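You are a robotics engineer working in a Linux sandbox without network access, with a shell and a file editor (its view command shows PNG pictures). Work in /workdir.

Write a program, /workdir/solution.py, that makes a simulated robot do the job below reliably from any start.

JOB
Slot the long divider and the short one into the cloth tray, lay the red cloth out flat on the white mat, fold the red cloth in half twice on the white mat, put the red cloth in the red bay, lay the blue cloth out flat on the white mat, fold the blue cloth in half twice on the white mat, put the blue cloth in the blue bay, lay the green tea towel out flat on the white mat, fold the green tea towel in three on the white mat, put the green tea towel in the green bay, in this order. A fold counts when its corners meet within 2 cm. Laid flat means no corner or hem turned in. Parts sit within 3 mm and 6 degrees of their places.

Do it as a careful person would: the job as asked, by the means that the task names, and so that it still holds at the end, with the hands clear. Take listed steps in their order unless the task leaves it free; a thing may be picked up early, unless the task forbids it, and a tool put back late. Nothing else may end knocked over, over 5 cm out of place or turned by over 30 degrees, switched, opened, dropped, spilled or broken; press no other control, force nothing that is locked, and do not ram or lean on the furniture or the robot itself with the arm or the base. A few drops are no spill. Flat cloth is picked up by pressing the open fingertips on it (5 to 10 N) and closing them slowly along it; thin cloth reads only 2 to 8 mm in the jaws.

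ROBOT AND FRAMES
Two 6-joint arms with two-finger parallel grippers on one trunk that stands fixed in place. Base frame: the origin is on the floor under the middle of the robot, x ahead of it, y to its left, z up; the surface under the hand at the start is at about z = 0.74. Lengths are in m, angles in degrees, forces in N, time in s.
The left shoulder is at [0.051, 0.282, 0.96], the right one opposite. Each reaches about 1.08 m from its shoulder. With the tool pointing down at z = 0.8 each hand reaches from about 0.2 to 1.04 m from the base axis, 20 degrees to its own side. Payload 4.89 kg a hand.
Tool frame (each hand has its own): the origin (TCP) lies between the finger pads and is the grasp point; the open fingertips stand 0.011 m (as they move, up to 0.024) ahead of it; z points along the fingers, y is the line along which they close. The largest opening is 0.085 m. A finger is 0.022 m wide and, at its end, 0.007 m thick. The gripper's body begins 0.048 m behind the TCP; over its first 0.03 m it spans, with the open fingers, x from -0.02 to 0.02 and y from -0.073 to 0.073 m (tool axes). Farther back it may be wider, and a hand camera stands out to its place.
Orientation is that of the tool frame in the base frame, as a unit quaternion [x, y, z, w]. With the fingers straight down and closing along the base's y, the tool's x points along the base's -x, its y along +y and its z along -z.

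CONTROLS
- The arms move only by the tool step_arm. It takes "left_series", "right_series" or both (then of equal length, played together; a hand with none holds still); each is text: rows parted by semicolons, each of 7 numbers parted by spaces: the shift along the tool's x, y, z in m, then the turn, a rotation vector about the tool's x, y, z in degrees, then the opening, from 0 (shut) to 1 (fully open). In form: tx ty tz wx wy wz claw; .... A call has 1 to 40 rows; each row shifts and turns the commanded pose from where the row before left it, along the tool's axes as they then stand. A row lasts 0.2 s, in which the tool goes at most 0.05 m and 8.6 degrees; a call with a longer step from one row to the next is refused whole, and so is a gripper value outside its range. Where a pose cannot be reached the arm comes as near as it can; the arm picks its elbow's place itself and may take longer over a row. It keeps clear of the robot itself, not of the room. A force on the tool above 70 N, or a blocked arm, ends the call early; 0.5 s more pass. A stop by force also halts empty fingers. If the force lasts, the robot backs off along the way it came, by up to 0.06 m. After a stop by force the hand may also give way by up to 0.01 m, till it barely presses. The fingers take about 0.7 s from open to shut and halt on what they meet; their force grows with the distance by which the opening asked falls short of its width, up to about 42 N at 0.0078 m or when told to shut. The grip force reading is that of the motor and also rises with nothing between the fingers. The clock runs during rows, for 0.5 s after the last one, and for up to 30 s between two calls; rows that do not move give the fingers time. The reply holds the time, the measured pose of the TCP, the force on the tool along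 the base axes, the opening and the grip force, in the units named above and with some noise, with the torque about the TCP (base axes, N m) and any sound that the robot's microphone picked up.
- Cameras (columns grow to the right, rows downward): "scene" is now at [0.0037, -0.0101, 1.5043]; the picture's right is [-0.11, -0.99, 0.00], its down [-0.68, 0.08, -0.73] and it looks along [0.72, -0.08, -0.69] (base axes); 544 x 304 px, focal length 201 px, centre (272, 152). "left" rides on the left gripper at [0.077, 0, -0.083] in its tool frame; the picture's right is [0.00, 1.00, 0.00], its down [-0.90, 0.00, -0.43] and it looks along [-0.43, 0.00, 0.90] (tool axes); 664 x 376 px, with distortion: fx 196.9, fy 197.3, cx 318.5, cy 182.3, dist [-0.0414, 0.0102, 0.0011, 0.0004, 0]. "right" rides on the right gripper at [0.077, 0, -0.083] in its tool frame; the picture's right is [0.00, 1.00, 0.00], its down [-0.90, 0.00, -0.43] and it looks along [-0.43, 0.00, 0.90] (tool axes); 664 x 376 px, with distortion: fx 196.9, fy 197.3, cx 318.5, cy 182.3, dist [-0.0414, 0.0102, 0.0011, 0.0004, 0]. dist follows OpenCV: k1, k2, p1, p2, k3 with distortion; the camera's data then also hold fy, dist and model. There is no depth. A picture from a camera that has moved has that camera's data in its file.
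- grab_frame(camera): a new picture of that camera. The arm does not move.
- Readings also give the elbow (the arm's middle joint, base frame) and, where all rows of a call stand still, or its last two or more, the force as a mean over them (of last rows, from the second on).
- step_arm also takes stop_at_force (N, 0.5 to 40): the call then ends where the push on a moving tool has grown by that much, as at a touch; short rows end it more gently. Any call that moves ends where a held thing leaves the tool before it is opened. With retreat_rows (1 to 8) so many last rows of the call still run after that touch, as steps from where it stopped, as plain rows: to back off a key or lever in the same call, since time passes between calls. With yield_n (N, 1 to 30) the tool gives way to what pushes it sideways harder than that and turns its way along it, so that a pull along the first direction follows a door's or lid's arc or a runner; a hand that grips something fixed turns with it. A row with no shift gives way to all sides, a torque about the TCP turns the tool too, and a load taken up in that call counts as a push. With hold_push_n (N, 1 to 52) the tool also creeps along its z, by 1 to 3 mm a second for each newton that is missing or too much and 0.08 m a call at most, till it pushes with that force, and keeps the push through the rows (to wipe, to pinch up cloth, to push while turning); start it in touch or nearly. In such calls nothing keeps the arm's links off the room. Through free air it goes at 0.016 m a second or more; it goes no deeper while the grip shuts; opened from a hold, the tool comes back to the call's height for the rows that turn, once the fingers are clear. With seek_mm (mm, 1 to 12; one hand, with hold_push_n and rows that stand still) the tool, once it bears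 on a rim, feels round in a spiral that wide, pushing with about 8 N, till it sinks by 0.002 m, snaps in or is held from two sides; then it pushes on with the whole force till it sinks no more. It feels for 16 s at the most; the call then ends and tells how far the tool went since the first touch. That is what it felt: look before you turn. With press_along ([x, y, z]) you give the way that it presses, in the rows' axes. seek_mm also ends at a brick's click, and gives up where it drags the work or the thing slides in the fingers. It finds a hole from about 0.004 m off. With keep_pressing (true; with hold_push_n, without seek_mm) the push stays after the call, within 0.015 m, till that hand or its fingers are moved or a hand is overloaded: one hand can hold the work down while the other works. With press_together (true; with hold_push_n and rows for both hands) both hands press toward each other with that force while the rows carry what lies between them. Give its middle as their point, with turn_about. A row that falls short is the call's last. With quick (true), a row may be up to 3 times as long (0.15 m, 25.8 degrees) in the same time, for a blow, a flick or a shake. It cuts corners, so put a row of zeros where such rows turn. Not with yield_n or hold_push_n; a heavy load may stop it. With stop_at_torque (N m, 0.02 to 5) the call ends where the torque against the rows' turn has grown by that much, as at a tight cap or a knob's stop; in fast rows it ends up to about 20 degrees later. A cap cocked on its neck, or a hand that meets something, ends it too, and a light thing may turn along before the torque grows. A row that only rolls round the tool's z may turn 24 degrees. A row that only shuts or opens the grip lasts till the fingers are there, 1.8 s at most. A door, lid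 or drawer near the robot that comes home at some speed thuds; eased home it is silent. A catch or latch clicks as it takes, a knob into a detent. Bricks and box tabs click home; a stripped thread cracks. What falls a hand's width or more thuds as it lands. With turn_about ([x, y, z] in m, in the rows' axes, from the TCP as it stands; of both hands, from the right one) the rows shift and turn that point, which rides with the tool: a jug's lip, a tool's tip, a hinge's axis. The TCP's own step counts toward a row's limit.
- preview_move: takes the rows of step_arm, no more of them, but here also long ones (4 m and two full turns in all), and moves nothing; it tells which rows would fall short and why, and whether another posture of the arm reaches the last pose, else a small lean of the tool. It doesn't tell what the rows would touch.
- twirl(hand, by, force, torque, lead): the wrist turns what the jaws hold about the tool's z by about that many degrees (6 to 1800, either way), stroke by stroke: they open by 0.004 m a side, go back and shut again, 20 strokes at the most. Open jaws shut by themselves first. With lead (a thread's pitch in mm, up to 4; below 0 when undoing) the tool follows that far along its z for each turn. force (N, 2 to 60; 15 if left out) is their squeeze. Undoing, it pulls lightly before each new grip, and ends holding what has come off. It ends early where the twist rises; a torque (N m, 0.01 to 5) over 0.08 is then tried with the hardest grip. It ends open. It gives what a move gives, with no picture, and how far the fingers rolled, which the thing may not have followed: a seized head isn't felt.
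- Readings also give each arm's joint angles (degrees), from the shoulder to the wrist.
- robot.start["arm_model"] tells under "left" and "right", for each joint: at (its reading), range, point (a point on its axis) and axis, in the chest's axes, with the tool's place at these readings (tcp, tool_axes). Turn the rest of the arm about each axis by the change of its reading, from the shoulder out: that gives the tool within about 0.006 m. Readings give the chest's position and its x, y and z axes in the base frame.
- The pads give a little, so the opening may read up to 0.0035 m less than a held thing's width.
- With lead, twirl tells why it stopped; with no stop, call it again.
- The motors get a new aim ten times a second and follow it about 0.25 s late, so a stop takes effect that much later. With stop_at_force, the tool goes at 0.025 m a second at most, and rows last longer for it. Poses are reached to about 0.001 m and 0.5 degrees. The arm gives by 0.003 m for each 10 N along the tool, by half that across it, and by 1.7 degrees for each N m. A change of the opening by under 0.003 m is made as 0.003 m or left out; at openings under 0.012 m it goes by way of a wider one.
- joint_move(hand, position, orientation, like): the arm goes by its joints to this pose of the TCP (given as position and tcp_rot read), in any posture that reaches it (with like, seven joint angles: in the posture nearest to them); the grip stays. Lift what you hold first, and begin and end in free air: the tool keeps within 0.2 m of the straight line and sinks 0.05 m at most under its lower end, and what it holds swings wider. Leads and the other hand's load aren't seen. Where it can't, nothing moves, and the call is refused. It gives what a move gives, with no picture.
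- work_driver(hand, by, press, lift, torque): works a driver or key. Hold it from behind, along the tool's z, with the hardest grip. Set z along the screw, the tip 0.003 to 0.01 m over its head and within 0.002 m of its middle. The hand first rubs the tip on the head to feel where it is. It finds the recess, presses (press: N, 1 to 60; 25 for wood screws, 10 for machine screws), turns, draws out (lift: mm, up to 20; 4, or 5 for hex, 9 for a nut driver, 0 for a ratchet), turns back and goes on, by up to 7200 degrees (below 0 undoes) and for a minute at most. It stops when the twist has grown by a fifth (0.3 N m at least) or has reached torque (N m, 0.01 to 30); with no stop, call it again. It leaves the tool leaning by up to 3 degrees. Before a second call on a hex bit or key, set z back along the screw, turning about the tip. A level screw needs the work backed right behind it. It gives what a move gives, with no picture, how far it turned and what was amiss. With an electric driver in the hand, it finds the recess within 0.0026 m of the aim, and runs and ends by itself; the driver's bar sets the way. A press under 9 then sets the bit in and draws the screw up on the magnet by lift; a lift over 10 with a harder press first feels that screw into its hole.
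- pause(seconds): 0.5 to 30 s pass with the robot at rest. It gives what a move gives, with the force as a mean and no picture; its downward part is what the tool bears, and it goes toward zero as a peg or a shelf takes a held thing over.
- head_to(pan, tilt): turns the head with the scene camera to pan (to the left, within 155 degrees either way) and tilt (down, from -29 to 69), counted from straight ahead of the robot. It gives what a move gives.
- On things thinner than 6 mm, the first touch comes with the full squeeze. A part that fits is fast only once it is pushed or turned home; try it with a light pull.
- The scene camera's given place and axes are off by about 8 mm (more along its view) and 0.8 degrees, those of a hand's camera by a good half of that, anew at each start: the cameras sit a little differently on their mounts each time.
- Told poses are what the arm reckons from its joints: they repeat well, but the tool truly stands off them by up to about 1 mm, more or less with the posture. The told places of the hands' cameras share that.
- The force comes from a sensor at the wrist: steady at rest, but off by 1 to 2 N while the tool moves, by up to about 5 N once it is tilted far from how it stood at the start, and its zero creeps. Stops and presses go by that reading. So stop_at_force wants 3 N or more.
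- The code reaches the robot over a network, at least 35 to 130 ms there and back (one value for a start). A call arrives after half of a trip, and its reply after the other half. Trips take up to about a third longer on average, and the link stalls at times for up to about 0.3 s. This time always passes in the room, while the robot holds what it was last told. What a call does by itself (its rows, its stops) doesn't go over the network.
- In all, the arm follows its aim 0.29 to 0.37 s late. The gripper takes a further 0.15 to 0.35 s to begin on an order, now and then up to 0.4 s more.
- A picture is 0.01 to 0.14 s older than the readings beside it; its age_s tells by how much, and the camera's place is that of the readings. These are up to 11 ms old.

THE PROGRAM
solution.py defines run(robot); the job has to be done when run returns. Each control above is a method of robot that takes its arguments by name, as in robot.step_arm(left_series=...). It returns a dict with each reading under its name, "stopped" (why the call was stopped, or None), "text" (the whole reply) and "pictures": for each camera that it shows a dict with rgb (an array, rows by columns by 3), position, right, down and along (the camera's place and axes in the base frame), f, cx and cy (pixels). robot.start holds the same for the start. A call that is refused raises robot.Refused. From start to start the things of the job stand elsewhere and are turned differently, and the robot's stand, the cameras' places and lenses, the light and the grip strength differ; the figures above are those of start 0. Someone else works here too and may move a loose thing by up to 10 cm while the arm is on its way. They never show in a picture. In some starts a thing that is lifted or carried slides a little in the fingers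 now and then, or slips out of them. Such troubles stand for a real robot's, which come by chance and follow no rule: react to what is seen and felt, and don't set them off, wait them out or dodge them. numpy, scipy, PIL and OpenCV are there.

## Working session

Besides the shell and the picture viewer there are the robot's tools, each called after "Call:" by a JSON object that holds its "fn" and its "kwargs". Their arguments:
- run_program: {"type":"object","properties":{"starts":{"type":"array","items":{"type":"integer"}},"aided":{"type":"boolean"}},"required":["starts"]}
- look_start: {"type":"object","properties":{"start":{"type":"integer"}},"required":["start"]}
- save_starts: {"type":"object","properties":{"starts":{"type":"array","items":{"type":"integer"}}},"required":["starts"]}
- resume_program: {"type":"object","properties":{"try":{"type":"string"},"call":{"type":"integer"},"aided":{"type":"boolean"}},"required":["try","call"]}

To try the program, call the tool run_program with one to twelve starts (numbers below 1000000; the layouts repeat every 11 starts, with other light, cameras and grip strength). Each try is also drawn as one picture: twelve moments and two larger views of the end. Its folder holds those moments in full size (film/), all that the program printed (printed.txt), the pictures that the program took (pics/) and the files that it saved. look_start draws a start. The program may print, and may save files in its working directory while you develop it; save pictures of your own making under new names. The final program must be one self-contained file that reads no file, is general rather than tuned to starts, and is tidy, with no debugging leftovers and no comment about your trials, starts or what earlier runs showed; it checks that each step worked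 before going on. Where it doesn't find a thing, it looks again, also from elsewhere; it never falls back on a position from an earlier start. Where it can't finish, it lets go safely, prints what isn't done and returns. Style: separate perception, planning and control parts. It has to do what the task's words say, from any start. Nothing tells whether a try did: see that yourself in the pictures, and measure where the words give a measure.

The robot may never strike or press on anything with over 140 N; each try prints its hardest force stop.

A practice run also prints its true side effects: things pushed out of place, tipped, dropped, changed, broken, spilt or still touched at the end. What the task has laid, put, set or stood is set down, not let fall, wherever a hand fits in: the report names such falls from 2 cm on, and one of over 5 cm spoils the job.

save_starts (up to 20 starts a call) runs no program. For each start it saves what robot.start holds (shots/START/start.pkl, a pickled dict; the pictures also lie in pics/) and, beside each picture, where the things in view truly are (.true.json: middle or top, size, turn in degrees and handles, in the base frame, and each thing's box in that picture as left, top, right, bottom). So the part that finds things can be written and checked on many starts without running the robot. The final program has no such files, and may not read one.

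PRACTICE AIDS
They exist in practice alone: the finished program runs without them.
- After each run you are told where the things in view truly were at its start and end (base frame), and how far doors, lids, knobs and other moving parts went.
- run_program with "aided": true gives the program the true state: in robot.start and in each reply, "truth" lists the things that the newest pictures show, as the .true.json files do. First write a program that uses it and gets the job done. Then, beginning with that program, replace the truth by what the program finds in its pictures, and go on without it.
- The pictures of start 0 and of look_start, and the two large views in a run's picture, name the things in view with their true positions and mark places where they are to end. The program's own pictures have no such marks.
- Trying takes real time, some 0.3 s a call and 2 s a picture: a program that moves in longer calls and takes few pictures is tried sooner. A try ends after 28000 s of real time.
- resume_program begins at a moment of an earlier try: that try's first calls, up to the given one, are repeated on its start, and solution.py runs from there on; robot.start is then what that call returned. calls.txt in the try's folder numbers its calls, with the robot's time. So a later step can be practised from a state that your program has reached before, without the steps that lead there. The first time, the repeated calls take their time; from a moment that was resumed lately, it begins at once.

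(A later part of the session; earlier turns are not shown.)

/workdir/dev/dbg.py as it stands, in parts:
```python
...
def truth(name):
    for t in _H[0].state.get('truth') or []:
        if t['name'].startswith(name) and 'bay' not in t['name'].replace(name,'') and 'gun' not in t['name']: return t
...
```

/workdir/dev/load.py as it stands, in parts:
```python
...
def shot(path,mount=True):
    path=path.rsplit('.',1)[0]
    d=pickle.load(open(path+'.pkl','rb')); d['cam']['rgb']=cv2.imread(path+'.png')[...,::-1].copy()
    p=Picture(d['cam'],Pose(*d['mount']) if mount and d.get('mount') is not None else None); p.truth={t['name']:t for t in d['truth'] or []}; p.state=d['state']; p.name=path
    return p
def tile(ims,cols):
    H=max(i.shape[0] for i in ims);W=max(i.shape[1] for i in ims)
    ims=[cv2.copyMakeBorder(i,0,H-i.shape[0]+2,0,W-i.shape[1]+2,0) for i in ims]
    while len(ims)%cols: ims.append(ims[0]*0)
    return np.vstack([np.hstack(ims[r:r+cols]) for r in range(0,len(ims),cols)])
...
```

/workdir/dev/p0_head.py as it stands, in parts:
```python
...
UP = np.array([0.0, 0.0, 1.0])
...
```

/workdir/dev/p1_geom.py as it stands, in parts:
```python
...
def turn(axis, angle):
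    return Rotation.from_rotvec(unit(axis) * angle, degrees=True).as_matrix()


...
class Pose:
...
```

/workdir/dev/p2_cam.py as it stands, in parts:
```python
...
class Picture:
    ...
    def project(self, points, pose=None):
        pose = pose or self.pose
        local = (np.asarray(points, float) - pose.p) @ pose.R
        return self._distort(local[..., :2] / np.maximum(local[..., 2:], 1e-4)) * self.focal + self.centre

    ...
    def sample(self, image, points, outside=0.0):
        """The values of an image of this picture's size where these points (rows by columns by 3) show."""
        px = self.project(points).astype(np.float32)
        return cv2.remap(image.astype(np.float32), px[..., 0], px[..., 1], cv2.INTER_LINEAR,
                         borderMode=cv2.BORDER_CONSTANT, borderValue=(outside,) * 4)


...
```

View /tmp/a.png

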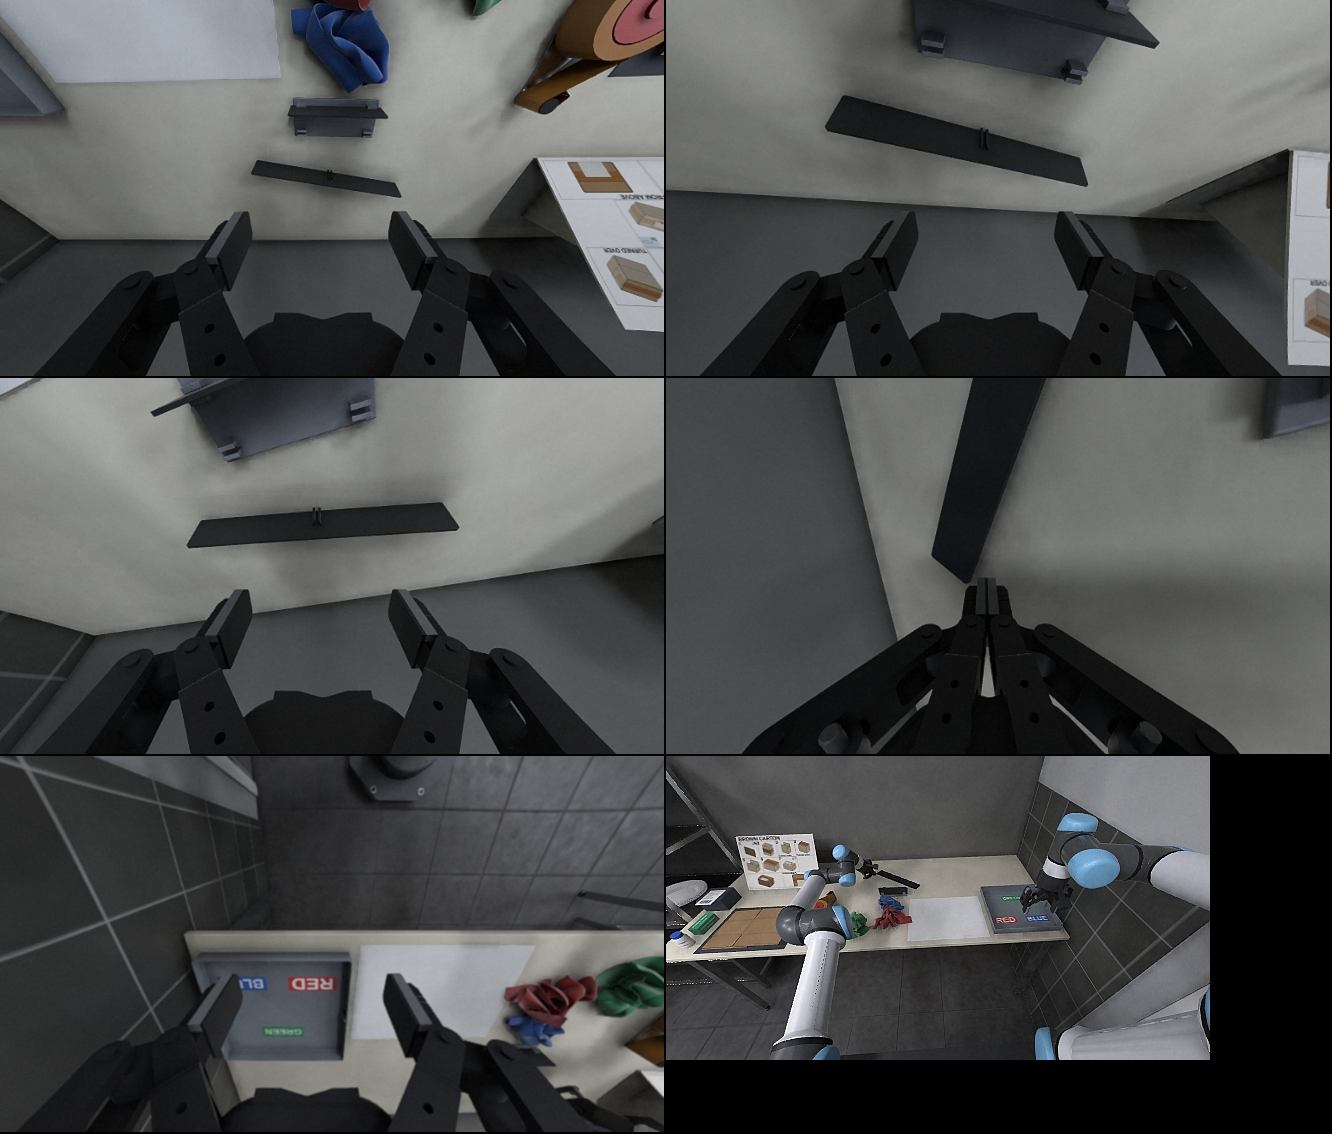

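```bash
cd /workdir; cat > /tmp/v1.py <<'E'
exec(open('/workdir/dev/load.py').read())
def face(p,t,L,c=0.0003):
    P=Pose(np.array(t['centre']),turn(UP,t['yaw']))
    u,v=np.meshgrid(np.arange(-L/2-0.015,L/2+0.015,c),np.arange(0.04,-0.04,-c))
    pts=P@np.stack([u,0*u,v],-1)
    im=np.clip(p.sample(p.rgb,pts),0,255)
    return (255*(im/255)**0.7).astype(np.uint8)[...,::-1].copy()
ims=[]
for f in ['g0102_right','g0109_left']:
    p=shot(f'/workdir/runs/015_start2/{f}.png'); ims.append(face(p,p.truth['short divider'],0.158))
for f in ['015_start3/g0076_right','015_start3/g0078_right']:
    p=shot(f'/workdir/runs/{f}.png'); c=p.project(np.array(p.truth['long divider']['centre'])).astype(int)
    im=np.clip(p.rgb[max(0,c[1]-35):c[1]+35,c[0]-78:c[0]+78],0,255); ims.append(cv2.resize((255*(im/255)**0.7).astype(np.uint8)[...,::-1],None,fx=4,fy=4,interpolation=cv2.INTER_CUBIC))
r='/workdir/runs/015_start15/'
fs=[r+f for f in sorted(os.listdir(r)) if f.endswith('png') and f[0]=='g'][-3:-1]
ims+=[cv2.imread(f) for f in fs]
cv2.imwrite('/tmp/a.png',tile(ims,2))
E
python3 /tmp/v1.py; tail -22 runs/015_start15/log.txt | cut -c1-400 | head -8
```

```text
[67] step_arm  3s t=130.7 r:[ 0.741 -0.257  0.892] o=0.0 F=[-0.1, 0.2, -0.4] heard: thud | stopped in row 16 (right hand): the held thing left the tool; the commanded pose is now the measured one 
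Traceback (most recent call last):
  File "solution.py", line 1736, in run
    for D in (LONG,SHORT): log('   result',D.name,P.slot(D))
                                                  ~~~~~~^^^
  File "solution.py", line 1555, in slot
    self.insert(divider, grip)
    ~~~~~~~~~~~^^^^^^^^^^^^^^^
```

View /tmp/a.png

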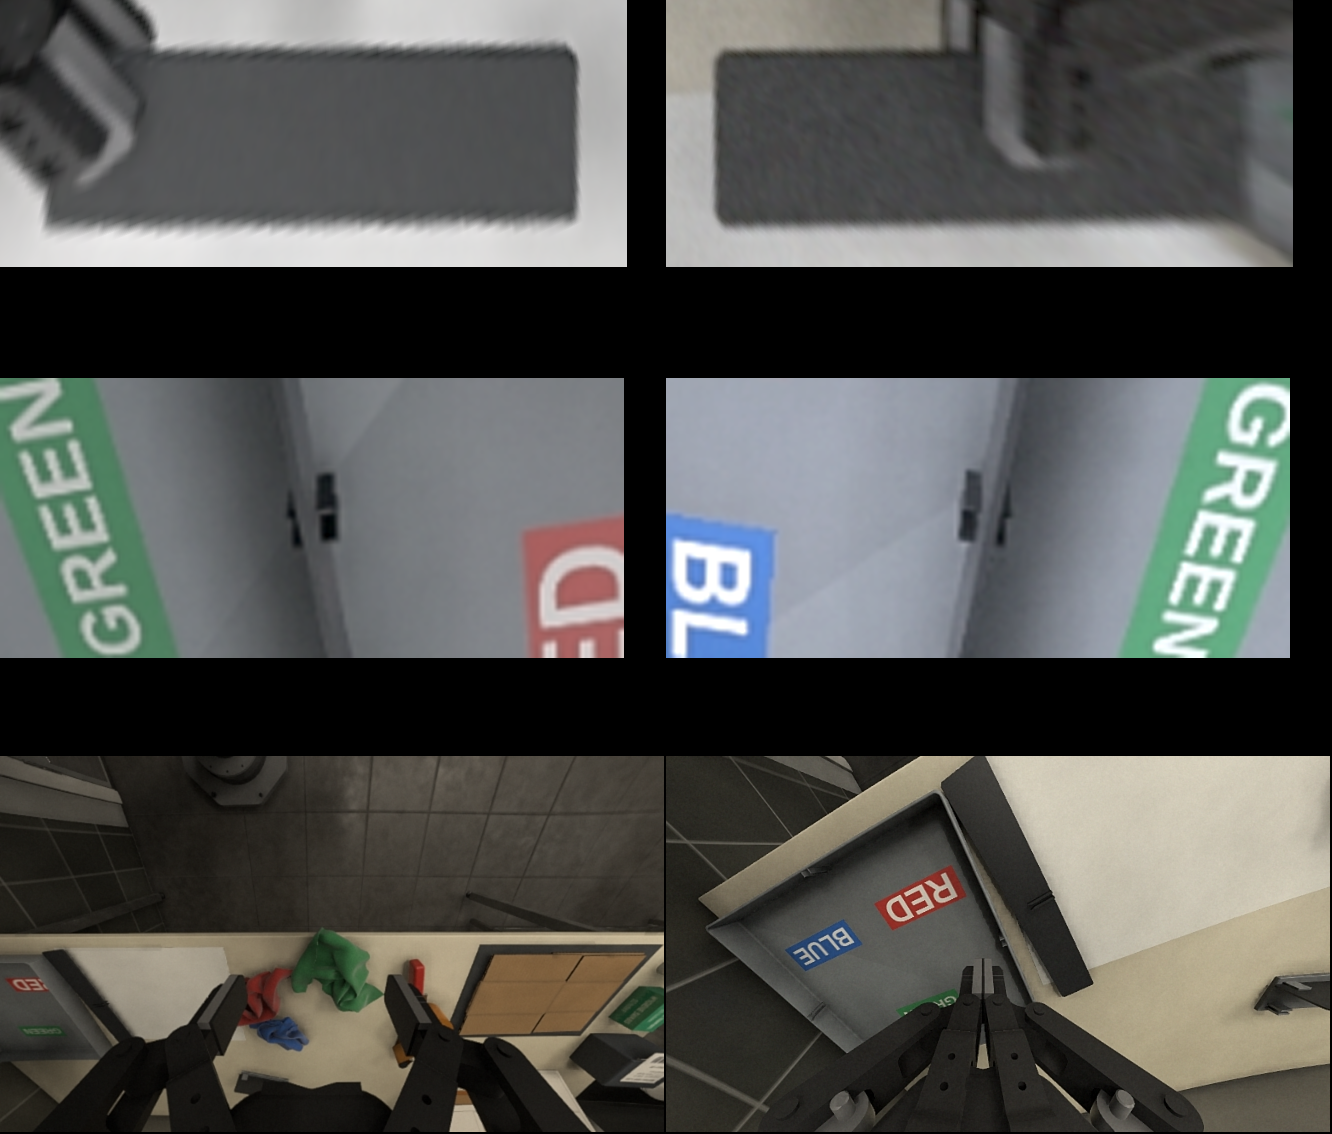

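```bash
cd /workdir; cat dev/p5_cloth.py dev/xf.py; cat dev/p3b_cloth.py
```

```text
ARM_STIFFNESS = 3300.0      # N for each m that the tool is pressed down


class ClothHandler:
    """Looks at cloths, pinches them up and lays them out."""

    def __init__(self, hands, mover, bench):
        self.hands, self.mover, self.bench = hands, mover, bench
        self.reach = mover.reach
        self.planner = ClothPlanner(self.reach, bench)
        self.chance = np.random.default_rng(0)
        self.pictures = []

    def view(self, cloth, at, height=0.29):
        """The cloth's outline as both hands see it from over this place."""
        goal = {}
        for side, aside in zip(SIDES, (0.135, -0.135)):
            for pull in (0.0, 0.06, 0.12, 0.2):
                place = at + [0, aside] + pull * unit(self.reach.arms[side].base[:2] - at)
                goal[side] = self.reach.lean(side, Pose(at_height(place, self.bench.mat_z + height), tool_down(0)))
                if goal[side] and length(yaw_and_tilt(goal[side].R)[1]) < 25:
                    break
        self.mover.go({s: pose or self.mover.rest_pose(s) for s, pose in goal.items()}, settle=True,
                      left_claw=1, right_claw=1)
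        self.pictures = [self.hands.look(side) for side in SIDES]
        return find_outline(self.pictures, cloth.colour, at, self.bench.mat_z + 0.003,
                            lambda points: self.bench.local(points)[..., 1] < -0.215)

    def touch(self, spots, claw):
        """Brings the fingertips down on their spots; returns the force with which each hand then presses."""
        hands, still = self.hands, np.zeros(3)
        above = {s: self.reach.lean(s, pose.backed(0.05).raised(0.04), 0.004) or pose.backed(0.05) for s, pose in spots.items()}
        if len(spots) == 1:
            self.mover.rest(SIDES["left" in spots])
        hands.move(*self.mover.legs(above, **{s + "_claw": claw for s in spots}), {s: p.backed(0.05) for s, p in spots.items()},
                   dict({s: p.raised(0.012) for s, p in spots.items()}, speed=0.12), dict(rows=4))
        zero = {s: hands.force(s)[2] for s in spots}
        sink = {s: spots[s].p - hands.pose(s).p + 0.0001 * UP for s in spots}
        for _ in range(5):
            hands.nudge({s: [(0.7 * sink[s], claw), (0.3 * sink[s], claw)] + [(still, claw)] * 3 for s in spots})
            push = {s: hands.force(s)[2] - zero[s] for s in spots}
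            sink = {s: -0.001 * UP * (push[s] < 1.0) for s in spots}
            if min(push.values()) >= 1.0:
                break
        return push

    def pinch(self, spots, press, claw, slide=np.zeros(3)):
        """Presses the fingertips on the cloth and closes them along it while the hand slides; True if each hand holds cloth.

        The press is eased before the last squeeze, which could otherwise drive the cloth into the mat.
        """
        push, rows = self.touch(spots, claw), {}
        claws = np.linspace(claw, 0.1, max(3, int(claw / 0.08)))
        for s, pose in spots.items():
            sway = 0.0013 * unit(pose.R[:, 0] * [1, 1, 0])
            rises = np.diff(finger_reach(claws)) * abs(pose.R[2, 2])
            closing = [(rise * UP + slide / len(rises), c) for rise, c in zip(rises, claws[1:])] + [(0 * UP, 0.1)] * 2
            rows[s] = [((push[s] - press) / ARM_STIFFNESS * UP, claw), (0 * UP, claw)]
            rows[s] += [(shift + sway * (-1) ** k, c) for k, (shift, c) in enumerate(closing)]
            rows[s] += [((press - 0.5) / ARM_STIFFNESS * UP - sway * (len(closing) % 2), 0.0), (0 * UP, 0.0)]
        self.hands.nudge(rows)
        return self.holding(spots)

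    def holding(self, sides):
        return all(self.hands.opening(side) > 0.0006 for side in sides)

    def let_go(self, sides):
        away = {s: self.hands.pose(s).backed(0.06) for s in sides}
        self.hands.move({s + "_claw": 0.6 for s in sides}, dict(rows=1), away)

    def follow(self, path, speed):
        """Takes the hands along a path; goes on with one hand if the other loses its hold. False if both have."""
        hands = self.hands
        for _ in range(3):
            stopped = hands.move(*[dict(poses, speed=speed) for poses in path])
            if not any(self.holding([side]) for side in path[0]):
                return False
            if not stopped:
                break
            side = next(iter(path[0]))
            path = path[nearest_leg([poses[side].p for poses in path], hands.pose(side).p):]
        return True

    def lift_and_lay(self, move, cloth, press=6.0):
        hands, rig, hold = self.hands, Rig(self.reach, move.spots), move.hold
        slide = at_height(-hold.outward * hold.slide, 0.0)
        if not self.pinch(move.spots, press, hold.claw, slide) or not self.follow(rig.path(move.rise), 0.18):
            return self.let_go(move.spots)
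        self.note("lifted")
        if hold.kind == "ends" and rig.span < cloth.diagonal - 0.05 and self.holding(move.spots):
            rig.span = cloth.diagonal - 0.05
            taut = hands.move(dict(rig.poses(*move.rise[-1]), speed=0.02), stop_at_force=3)
            rig.span = length(hands.pose("left").p - hands.pose("right").p) - (0.004 if taut else 0.0)
        self.follow(rig.path(move.fall), 0.15)
        self.note("laid")
        self.release(move)

    def release(self, move):
        self.let_go(move.spots)

    def note(self, tag):
        pass

    def choose(self, outline, cloth, tried):
        """The most promising Move for a cloth that lies like this."""
        off_mat = not self.bench.on_mat(outline.centre)
        holds = hem_holds(outline, cloth) + single_holds(outline, cloth, 0.6 if off_mat else 0.2)
        holds += [] if off_mat else tip_holds(outline, cloth)
        others = [colour_map(self.pictures, c, outline.grid, self.bench.mat_z)[0] > 1
                  for c in ("red", "green", "blue") if c != cloth.colour]
        room = ndimage.distance_transform_edt(~np.any(others, axis=0)) * outline.grid.cell
        for hold in holds:
            px = np.clip(outline.grid.to_pixels(np.array(hold.places)).astype(int), 0, outline.grid.count - 1)
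            hold.promise *= np.interp(room[px[:, 1], px[:, 0]].min(), [0.03, 0.06], [0.05, 1.0])
            hold.promise *= 0.75 ** tried[-3:].count(hold.kind) * self.chance.uniform(0.9, 1.1)
        best, worth = None, 0.0
        for hold in sorted(holds, key=lambda h: -h.promise):
            if hold.promise <= worth:
                break
            move = self.planner.plan(hold, outline.centre, cloth)
            if move and hold.promise * np.exp(-0.2 * move.cost) > worth:
                best, worth = move, hold.promise * np.exp(-0.2 * move.cost)
        if best is None:
            raise Setback(f"no hold on the {cloth.name} is within reach")
        return best

def corners(C): return np.array(truth(C.colour)['own_corners'])
def tip_pose(tip,R,claw=0.0): return Pose(tip-finger_reach(claw)*R[:,2],R)
def spots_for(W,hold):
    ch=[c for sides in itertools.permutations(SIDES,len(hold.places)) for c in W.planner.pinch_choices(hold,sides)[:1]]
    if not ch: raise Setback('no pose')
    return min(ch,key=lambda c:c[0])[1]
def spread_log(C,tag):
    c=corners(C); show(C.colour,tag); log('      rel',((c-c.mean(0))*1000).round().astype(int).tolist(),'max',round(max(length((a-b)[:2]) for a in c for b in c)*1000))
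def look(W,sides):
    for s in sides: W.hands.look(s)
def drape(W,C,spots,d,hang,end,roll,drag=0.05,low=0.008,pics=True):
    """lift the held ridge, then lay it down drawing along d so that the middle of the hands ends at end"""
    H=W.hands; z=W.bench.mat_z; d=at_height(d,0)
    tips={s:at_height((p.p+finger_reach(0)*p.R[:,2])[:2],z) for s,p in spots.items()}; mid=np.mean(list(tips.values()),axis=0); end=at_height(end,z)
    def at(m,h,r): return {s:tip_pose(m+tips[s]-mid+h*UP,turn(np.cross(UP,d),r)@spots[s].R) for s in spots}
    H.move(dict(at(mid,hang+0.02,0),speed=0.15),dict(rows=1)); spread_log(C,'hang')
    if pics: look(W,spots)
    start=end-d*(hang+drag)
    H.move(dict(at(start,hang+0.02,0),speed=0.15),dict(at(start+d*0.015,hang-0.003,roll*0.3),speed=0.1),dict(at(start+d*(0.04+drag),hang-0.04,roll*0.6),speed=0.12),dict(at(end,low,roll),speed=0.12),dict(rows=1))
    spread_log(C,'laid')
    if pics: look(W,spots)
    H.move({s+'_claw':0.15 for s in spots},dict({s:H.pose(s).backed(0.035).raised(0.004) for s in spots},speed=0.1),{s:H.pose(s).backed(0.04).raised(0.07) for s in spots})
    spread_log(C,'released')
def iron(W,C,places,d,press=3,claw=0.0,layers=1):
    H=W.hands
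    spots=spots_for(W,Hold('crease',places,unit(d),0.1,layers=layers,claw=claw)); push=W.touch(spots,claw)
    n=max(1,int(length(d)/0.006))
    H.nudge({s:[((push[s]-press)/ARM_STIFFNESS*UP,claw),(0*UP,claw)]+[(at_height(d/n,0),claw)]*n+[(0*UP,claw)] for s in spots})
    H.move({s:H.pose(s).raised(0.05) for s in spots}); show(C.colour,'ironed')

# --- Spreading -----------------------------------------------------------------------

LAYER = 0.001                           # the thickness of one layer of cloth
HEM_INSET, SIDE_INSET = 0.021, 0.015    # a corner is pinched this far from the hem that is lifted and from the other one


@dataclass
class Cloth:
    name: str
    colour: str
    long: float
    short: float

    @property
    def diagonal(self):
        return float(np.hypot(self.long, self.short))


@dataclass
class Hold:
    """Two places by which to lift a cloth, so that it hangs by drop and can be drawn down towards outward."""
    kind: str
    places: tuple
    outward: np.ndarray
    drop: float
    promise: float = 1.0
    layers: int = 1
    claw: float = 0.4
    slide: float = 0.0

    @property
    def ridge(self):
        return self.outward if self.kind == "one" else left_of(self.outward)


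def hem_holds(outline, cloth):
    """Holds by a corner and a place along one of its hems; a whole hem with both its corners promises most."""
    corners, holds = outline.corners(), []
    for corner, way in itertools.product(corners, (0, 1)):
        arm, hand = corner.arms[way], 2 * way - 1
        reach = np.linalg.norm(arm - corner.at, axis=1)
        other = min(corners, key=lambda c: length(c.at - arm[-1]))
        if length(other.at - arm[-1]) > 0.04 or other is corner:
            other = None
        span = length(other.at - corner.at) if other else reach[-1]
        hem, drop = min((cloth.long, cloth.short), (cloth.short, cloth.long), key=lambda size: abs(size[0] - span))
        first = unit(arm[min(30, len(arm) - 1)] - corner.at)
        place = corner.at + SIDE_INSET * first + HEM_INSET * hand * left_of(first)
        if other and min(corner.likeness, other.likeness) > 0.25 and -0.03 < span - hem < 0.015 and way == 1:
            last = unit(arm[-min(30, len(arm))] - other.at)
            places = (place, other.at + SIDE_INSET * last - HEM_INSET * left_of(last))
            sides = [length(c.arms[k][-1] - c.at) for c, k in ((corner, 0), (other, 1))]
            promise = 1.2 + 2 * corner.likeness * other.likeness * np.interp(hem - span, [0.008, 0.03], [1, 0.5])
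            holds.append(Hold("hem", places, -left_of(unit(other.at - corner.at)), drop - HEM_INSET, promise + min(sides)))
        far = min(reach[-1] - 0.012, max(0.72 * reach[-1], 0.14), 0.75 * cloth.long)
        if far > 0.105 and reach[-1] < cloth.long + 0.025:
            k = int(np.argmin(abs(reach - far)))
            normal = hand * left_of(unit(arm[min(k + 10, len(arm) - 1)] - arm[max(k - 10, 0)]))
            places = (place, arm[k] + HEM_INSET * normal)
            promise = corner.likeness * np.interp(far, [0.10, 0.15], [0.6, 1.0])
            holds.append(Hold("part", places, -hand * left_of(unit(places[1] - place)), cloth.long - HEM_INSET, promise))
    return holds


def inside_end(outline, end):
    """A place to pinch just inside a pointed end of the outline."""
    cells = outline.grid.to_world(np.argwhere(outline.mask)[:, ::-1])
    return end + 0.026 * unit(cells[np.linalg.norm(cells - end, axis=1) < 0.04].mean(axis=0) - end)


def tip_holds(outline, cloth):
    """Holds by a pointed end, which is likely a corner, and a place on the outline some way along."""
    holds, count = [], len(outline.points)
    for end, hand in itertools.product(outline.ends(), (1, -1)):
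        first = int(np.argmin(np.linalg.norm(outline.points - end, axis=1)))
        arm = outline.points[(first + hand * np.arange(300)) % count]
        reach = np.linalg.norm(arm - end, axis=1)
        for far in (0.14, 0.17):
            k = int(np.argmax(reach > far))
            if 15 < k < len(arm) - 15:
                along = unit(arm[k + 12] - arm[k - 12])
                places = (inside_end(outline, end), arm[k] + HEM_INSET * hand * left_of(along))
                promise = 0.45 * np.interp(far / (0.001 * k), [0.8, 0.98], [0.4, 1]) * max(0.0, along @ unit(arm[k] - end))
                holds.append(Hold("part", places, -hand * left_of(unit(places[1] - places[0])), cloth.long - HEM_INSET, promise))
    return holds


def single_holds(outline, cloth, promise):
    """Holds with one hand by a corner or an end; the cloth then hangs out to its opposite corner."""
    holds = []
    for corner in outline.corners():
        holds.append(Hold("one", (corner.at + 0.026 * corner.inward,), -corner.inward, cloth.diagonal - 0.03,
                          promise * (0.4 + 0.6 * corner.likeness)))
    for end in outline.ends():
        place = inside_end(outline, end)
        holds.append(Hold("one", (place,), unit(end - place), cloth.diagonal - 0.03, 0.5 * promise))
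    return holds


def finger_reach(claw):
    """How far the fingertips stand ahead of the TCP at this opening."""
    return np.sqrt(0.057 ** 2 - (claw * MAX_OPENING / 2 - 0.006) ** 2) - 0.0325


def touch_height(R, claw=0.4):
    """How high the TCP stands over a surface when the fingertips touch it."""
    return finger_reach(claw) * abs(R[2, 2]) + 0.009 * abs(R[2, 0]) + 0.006 * abs(R[2, 1])


def nearest_leg(points, place):
    """The index of the point that comes next for something at this place on the way through the points."""
    misses = [length(place - a) + length(b - place) - length(b - a) for a, b in zip(points, points[1:])]
    return int(np.argmin(misses)) + 1 if misses and min(misses) < 0.01 else 0


class Rig:
    """The hands that hold a cloth, moved as one: by their middle, the fingertips' height and how far they have turned."""

    def __init__(self, reach, spots):
        self.reach, self.spots = reach, spots
        self.middle = np.mean([pose.p[:2] for pose in spots.values()], axis=0)
        self.span = 2 * length(next(iter(spots.values())).p[:2] - self.middle)

    def poses(self, middle, z, spin):
        """The hands' poses, or None if the arms cannot take them."""
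        poses = {}
        for side, spot in self.spots.items():
            xy = middle + (turn(UP, spin)[:2, :2] @ unit(spot.p[:2] - self.middle)) * self.span / 2
            pose = Pose(at_height(xy, z), turn(UP, spin) @ spot.R)
            for _ in range(2):
                pose = pose and self.reach.lean(side, Pose(at_height(xy, z + touch_height(pose.R)), pose.R), 0.008)
            if pose is None:
                return None
            poses[side] = pose
        return poses if len(poses) == 1 or self.reach.apart(poses) > 0.018 else None

    def path(self, steps):
        """The poses for a list of (middle, z, spin), or None if one cannot be taken or a wrist would overturn."""
        path, last = [], None
        for step in steps:
            poses = self.poses(*step)
            if poses is None:
                return None
            rolls = np.array([self.reach.arms[s].posture(p).wrist_roll for s, p in poses.items()])
            if last is not None and abs(rolls - last).max() > 120:
                return None
            path.append(poses)
            last = rolls
        return path


@dataclass
class Move:
    """A planned lift and lay: the pinch poses, the steps up to where the cloth hangs and the steps down from there."""
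    hold: Hold
    spots: dict
    rise: list
    fall: list
    cost: float


class ClothPlanner:
    """Chooses how the hands pinch a hold and along which way they lay the cloth down on the mat."""

    def __init__(self, reach, bench):
        self.reach, self.bench = reach, bench

    def pinch_poses(self, side, place, hold):
        """(cost, pose, posture) for pinching up the ridge of a hold at one of its places, the best first."""
        found, z = [], self.bench.height_at(place) + LAYER * (hold.layers - 1)
        skews = (0,) if hold.kind in ("crease", "edge") else (0, 12, -12, 24, -24)
        for skew, flip in itertools.product(skews, (0, 180)):
            for pitch in (0, 10, -10, 20, -20, 30, -30, 40, -40):
                R = tool_down(bearing(hold.ridge) + skew + flip, pitch)
                pose = Pose(at_height(place, z + touch_height(R, hold.claw)), R)
                if self.reach.fits(side, pose) and self.reach.fits(side, pose.backed(0.05)):
                    posture = self.reach.arms[side].posture(pose)
                    found.append(((skew / 25) ** 2 + (pitch / 35) ** 2 + (posture.wrist_roll / 400) ** 2, pose, posture))
        return sorted(found, key=lambda option: option[0])

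    def pinch_choices(self, hold, sides):
        """(cost, poses, wrist rolls) for the given hands at the places of a hold, the best first."""
        places = dict(zip(sides, hold.places))
        options = [self.pinch_poses(side, place, hold)[:36] for side, place in places.items()]
        choices = []
        for both in itertools.product(*options):
            if len(both) == 1 or gap_between(both[0][2], both[1][2]) > 0.025:
                choices.append((sum(o[0] for o in both), dict(zip(places, (o[1] for o in both))),
                                np.array([o[2].wrist_roll for o in both])))
        return sorted(choices, key=lambda choice: choice[0])

    def lays(self, hold):
        """(cost, bearing of the draw, middle of the laid cloth) for the ways to lay a hold down."""
        bench = self.bench
        width = length(hold.places[-1] - hold.places[0]) + 2 * SIDE_INSET
        if hold.kind == "one":
            draws = {90: 0, -90: 0, 60: 0.3, -60: 0.3, 120: 0.3, -120: 0.3, 0: 0.8}
        elif hold.kind in ("crease", "edge"):
            draws = {0: 0, 180: 0.1, 90: 0, -90: 0}
        elif hold.kind == "hem":
            draws = {0: 0, 180: 0.5, 90: 0.6, -90: 0.6, 30: 2, -30: 2, 150: 2, -150: 2, 60: 2.2, -60: 2.2}
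        else:
            draws = {0: 0, 180: 0.2, 90: 0.3, -90: 0.3, 30: 0.3, -30: 0.3, 150: 0.4, -150: 0.4, 60: 0.4, -60: 0.4}
        for draw, cost in draws.items():
            sideways = abs(np.sin(np.radians(draw)))
            extent = sideways * (hold.drop + HEM_INSET) + np.sqrt(1 - sideways ** 2) * max(width, 0.2)
            room = max(0.0, (bench.mat_size[1] - extent) / 2 - 0.008)
            best = np.clip(-0.02 - bench.mat[1], -room, room)
            for shift, extra in ((best, 0), (np.clip(best + 0.04, -room, room + 0.04), 0.3), (max(best - 0.04, -room), 0.3)):
                yield cost + extra, bench.yaw + draw, bench.mat + shift * heading(bench.yaw + 90)[:2]

    def steps(self, hold, rig, body, draw, centre):
        """The steps of the rig: up over the cloth's body and round, then down while drawing the cloth over the mat."""
        z, hang = self.bench.mat_z, hold.drop - 0.01
        spin, ahead = wrap(draw - bearing(hold.outward)), heading(draw)[:2]
        end = centre + ahead * (hold.drop / 2 - 0.022)
        start = end - ahead * (hang + (0.085 if hold.kind != "one" else 0.0))
        top = z + hang + 0.03
        over = np.array([np.clip(body[0], self.bench.edge_x + 0.08, self.bench.mat[0]), body[1]])
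        over = (over + rig.middle) / 2 if over[0] < rig.middle[0] else over
        hanging = np.array([np.clip(start[0], self.bench.edge_x + 0.07, self.bench.mat[0]), start[1]])
        rise = [(rig.middle + (over - rig.middle) * k ** 2, z + (top - z) * k, 0.0) for k in (0.15, 0.4, 0.7, 1.0)]
        count = max(2, int(abs(spin) / 20) + 1, int(length(hanging - over) / 0.08) + 1)
        rise += [(over + (hanging - over) * k / count, top, spin * k / count) for k in range(1, count + 1)]
        off_edge = start[0] < self.bench.edge_x - 0.02
        knee = start + ahead * (0.11 if hold.kind != "one" else 0.03)
        fall = [(start, top, spin), (start, z + hang + (-0.03 if off_edge else 0.012), spin)]
        fall += [(knee + (end - knee) * k, z + (hang - 0.028) * (1 - k) + 0.009 * k, spin) for k in np.linspace(0, 1, 4)]
        return rise, fall

    def strain(self, points):
        """How hard it will be to put a hand on each of two points."""
        return min(max(length(p - self.reach.arms[s].base[:2]) for s, p in zip(sides, points)) for sides in (SIDES, SIDES[::-1]))

    def plan(self, hold, body, cloth):
        """The cheapest Move for this hold, or None."""
        best = None
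        for sides in itertools.permutations(SIDES, len(hold.places)):
            choices = self.pinch_choices(hold, sides)
            for lay_cost, draw, centre in sorted(self.lays(hold), key=lambda lay: lay[0]):
                spin = wrap(draw - bearing(hold.outward))
                cost = lay_cost + (spin / 130) ** 2
                if hold.kind == "part":
                    aside = turn(UP, spin)[:2, :2] @ unit(hold.places[0] - hold.places[1]) * 0.07
                    cost += 12 * max(0.0, self.strain([centre + aside + k * heading(draw)[:2] for k in (-0.11, 0.11)]) - 0.92)
                usable = [c for c in choices if abs(c[2] + spin).max() < 165][:2]
                for pinch_cost, spots, _ in usable if abs(spin) < 150 or len(sides) == 1 else ():
                    if best and cost + pinch_cost >= best.cost:
                        break
                    rig = Rig(self.reach, spots)
                    rise, fall = self.steps(hold, rig, body, draw, centre)
                    path = rig.path(fall[::-1]) and rig.path(rise + fall)
                    rig.span = cloth.diagonal - 0.05 if hold.kind == "ends" else rig.span
                    if path and (hold.kind != "ends" or rig.path(rise[-1:] + fall)):
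                        leaning = sum(yaw_and_tilt(pose.R)[1] @ heading(draw)[:2] for pose in path[-1].values())
                        total = cost + pinch_cost + (min(leaning, 0) / 50) ** 2
                        if best is None or total < best.cost:
                            best = Move(hold, spots, rise, fall, total)
                        break
        return best
```

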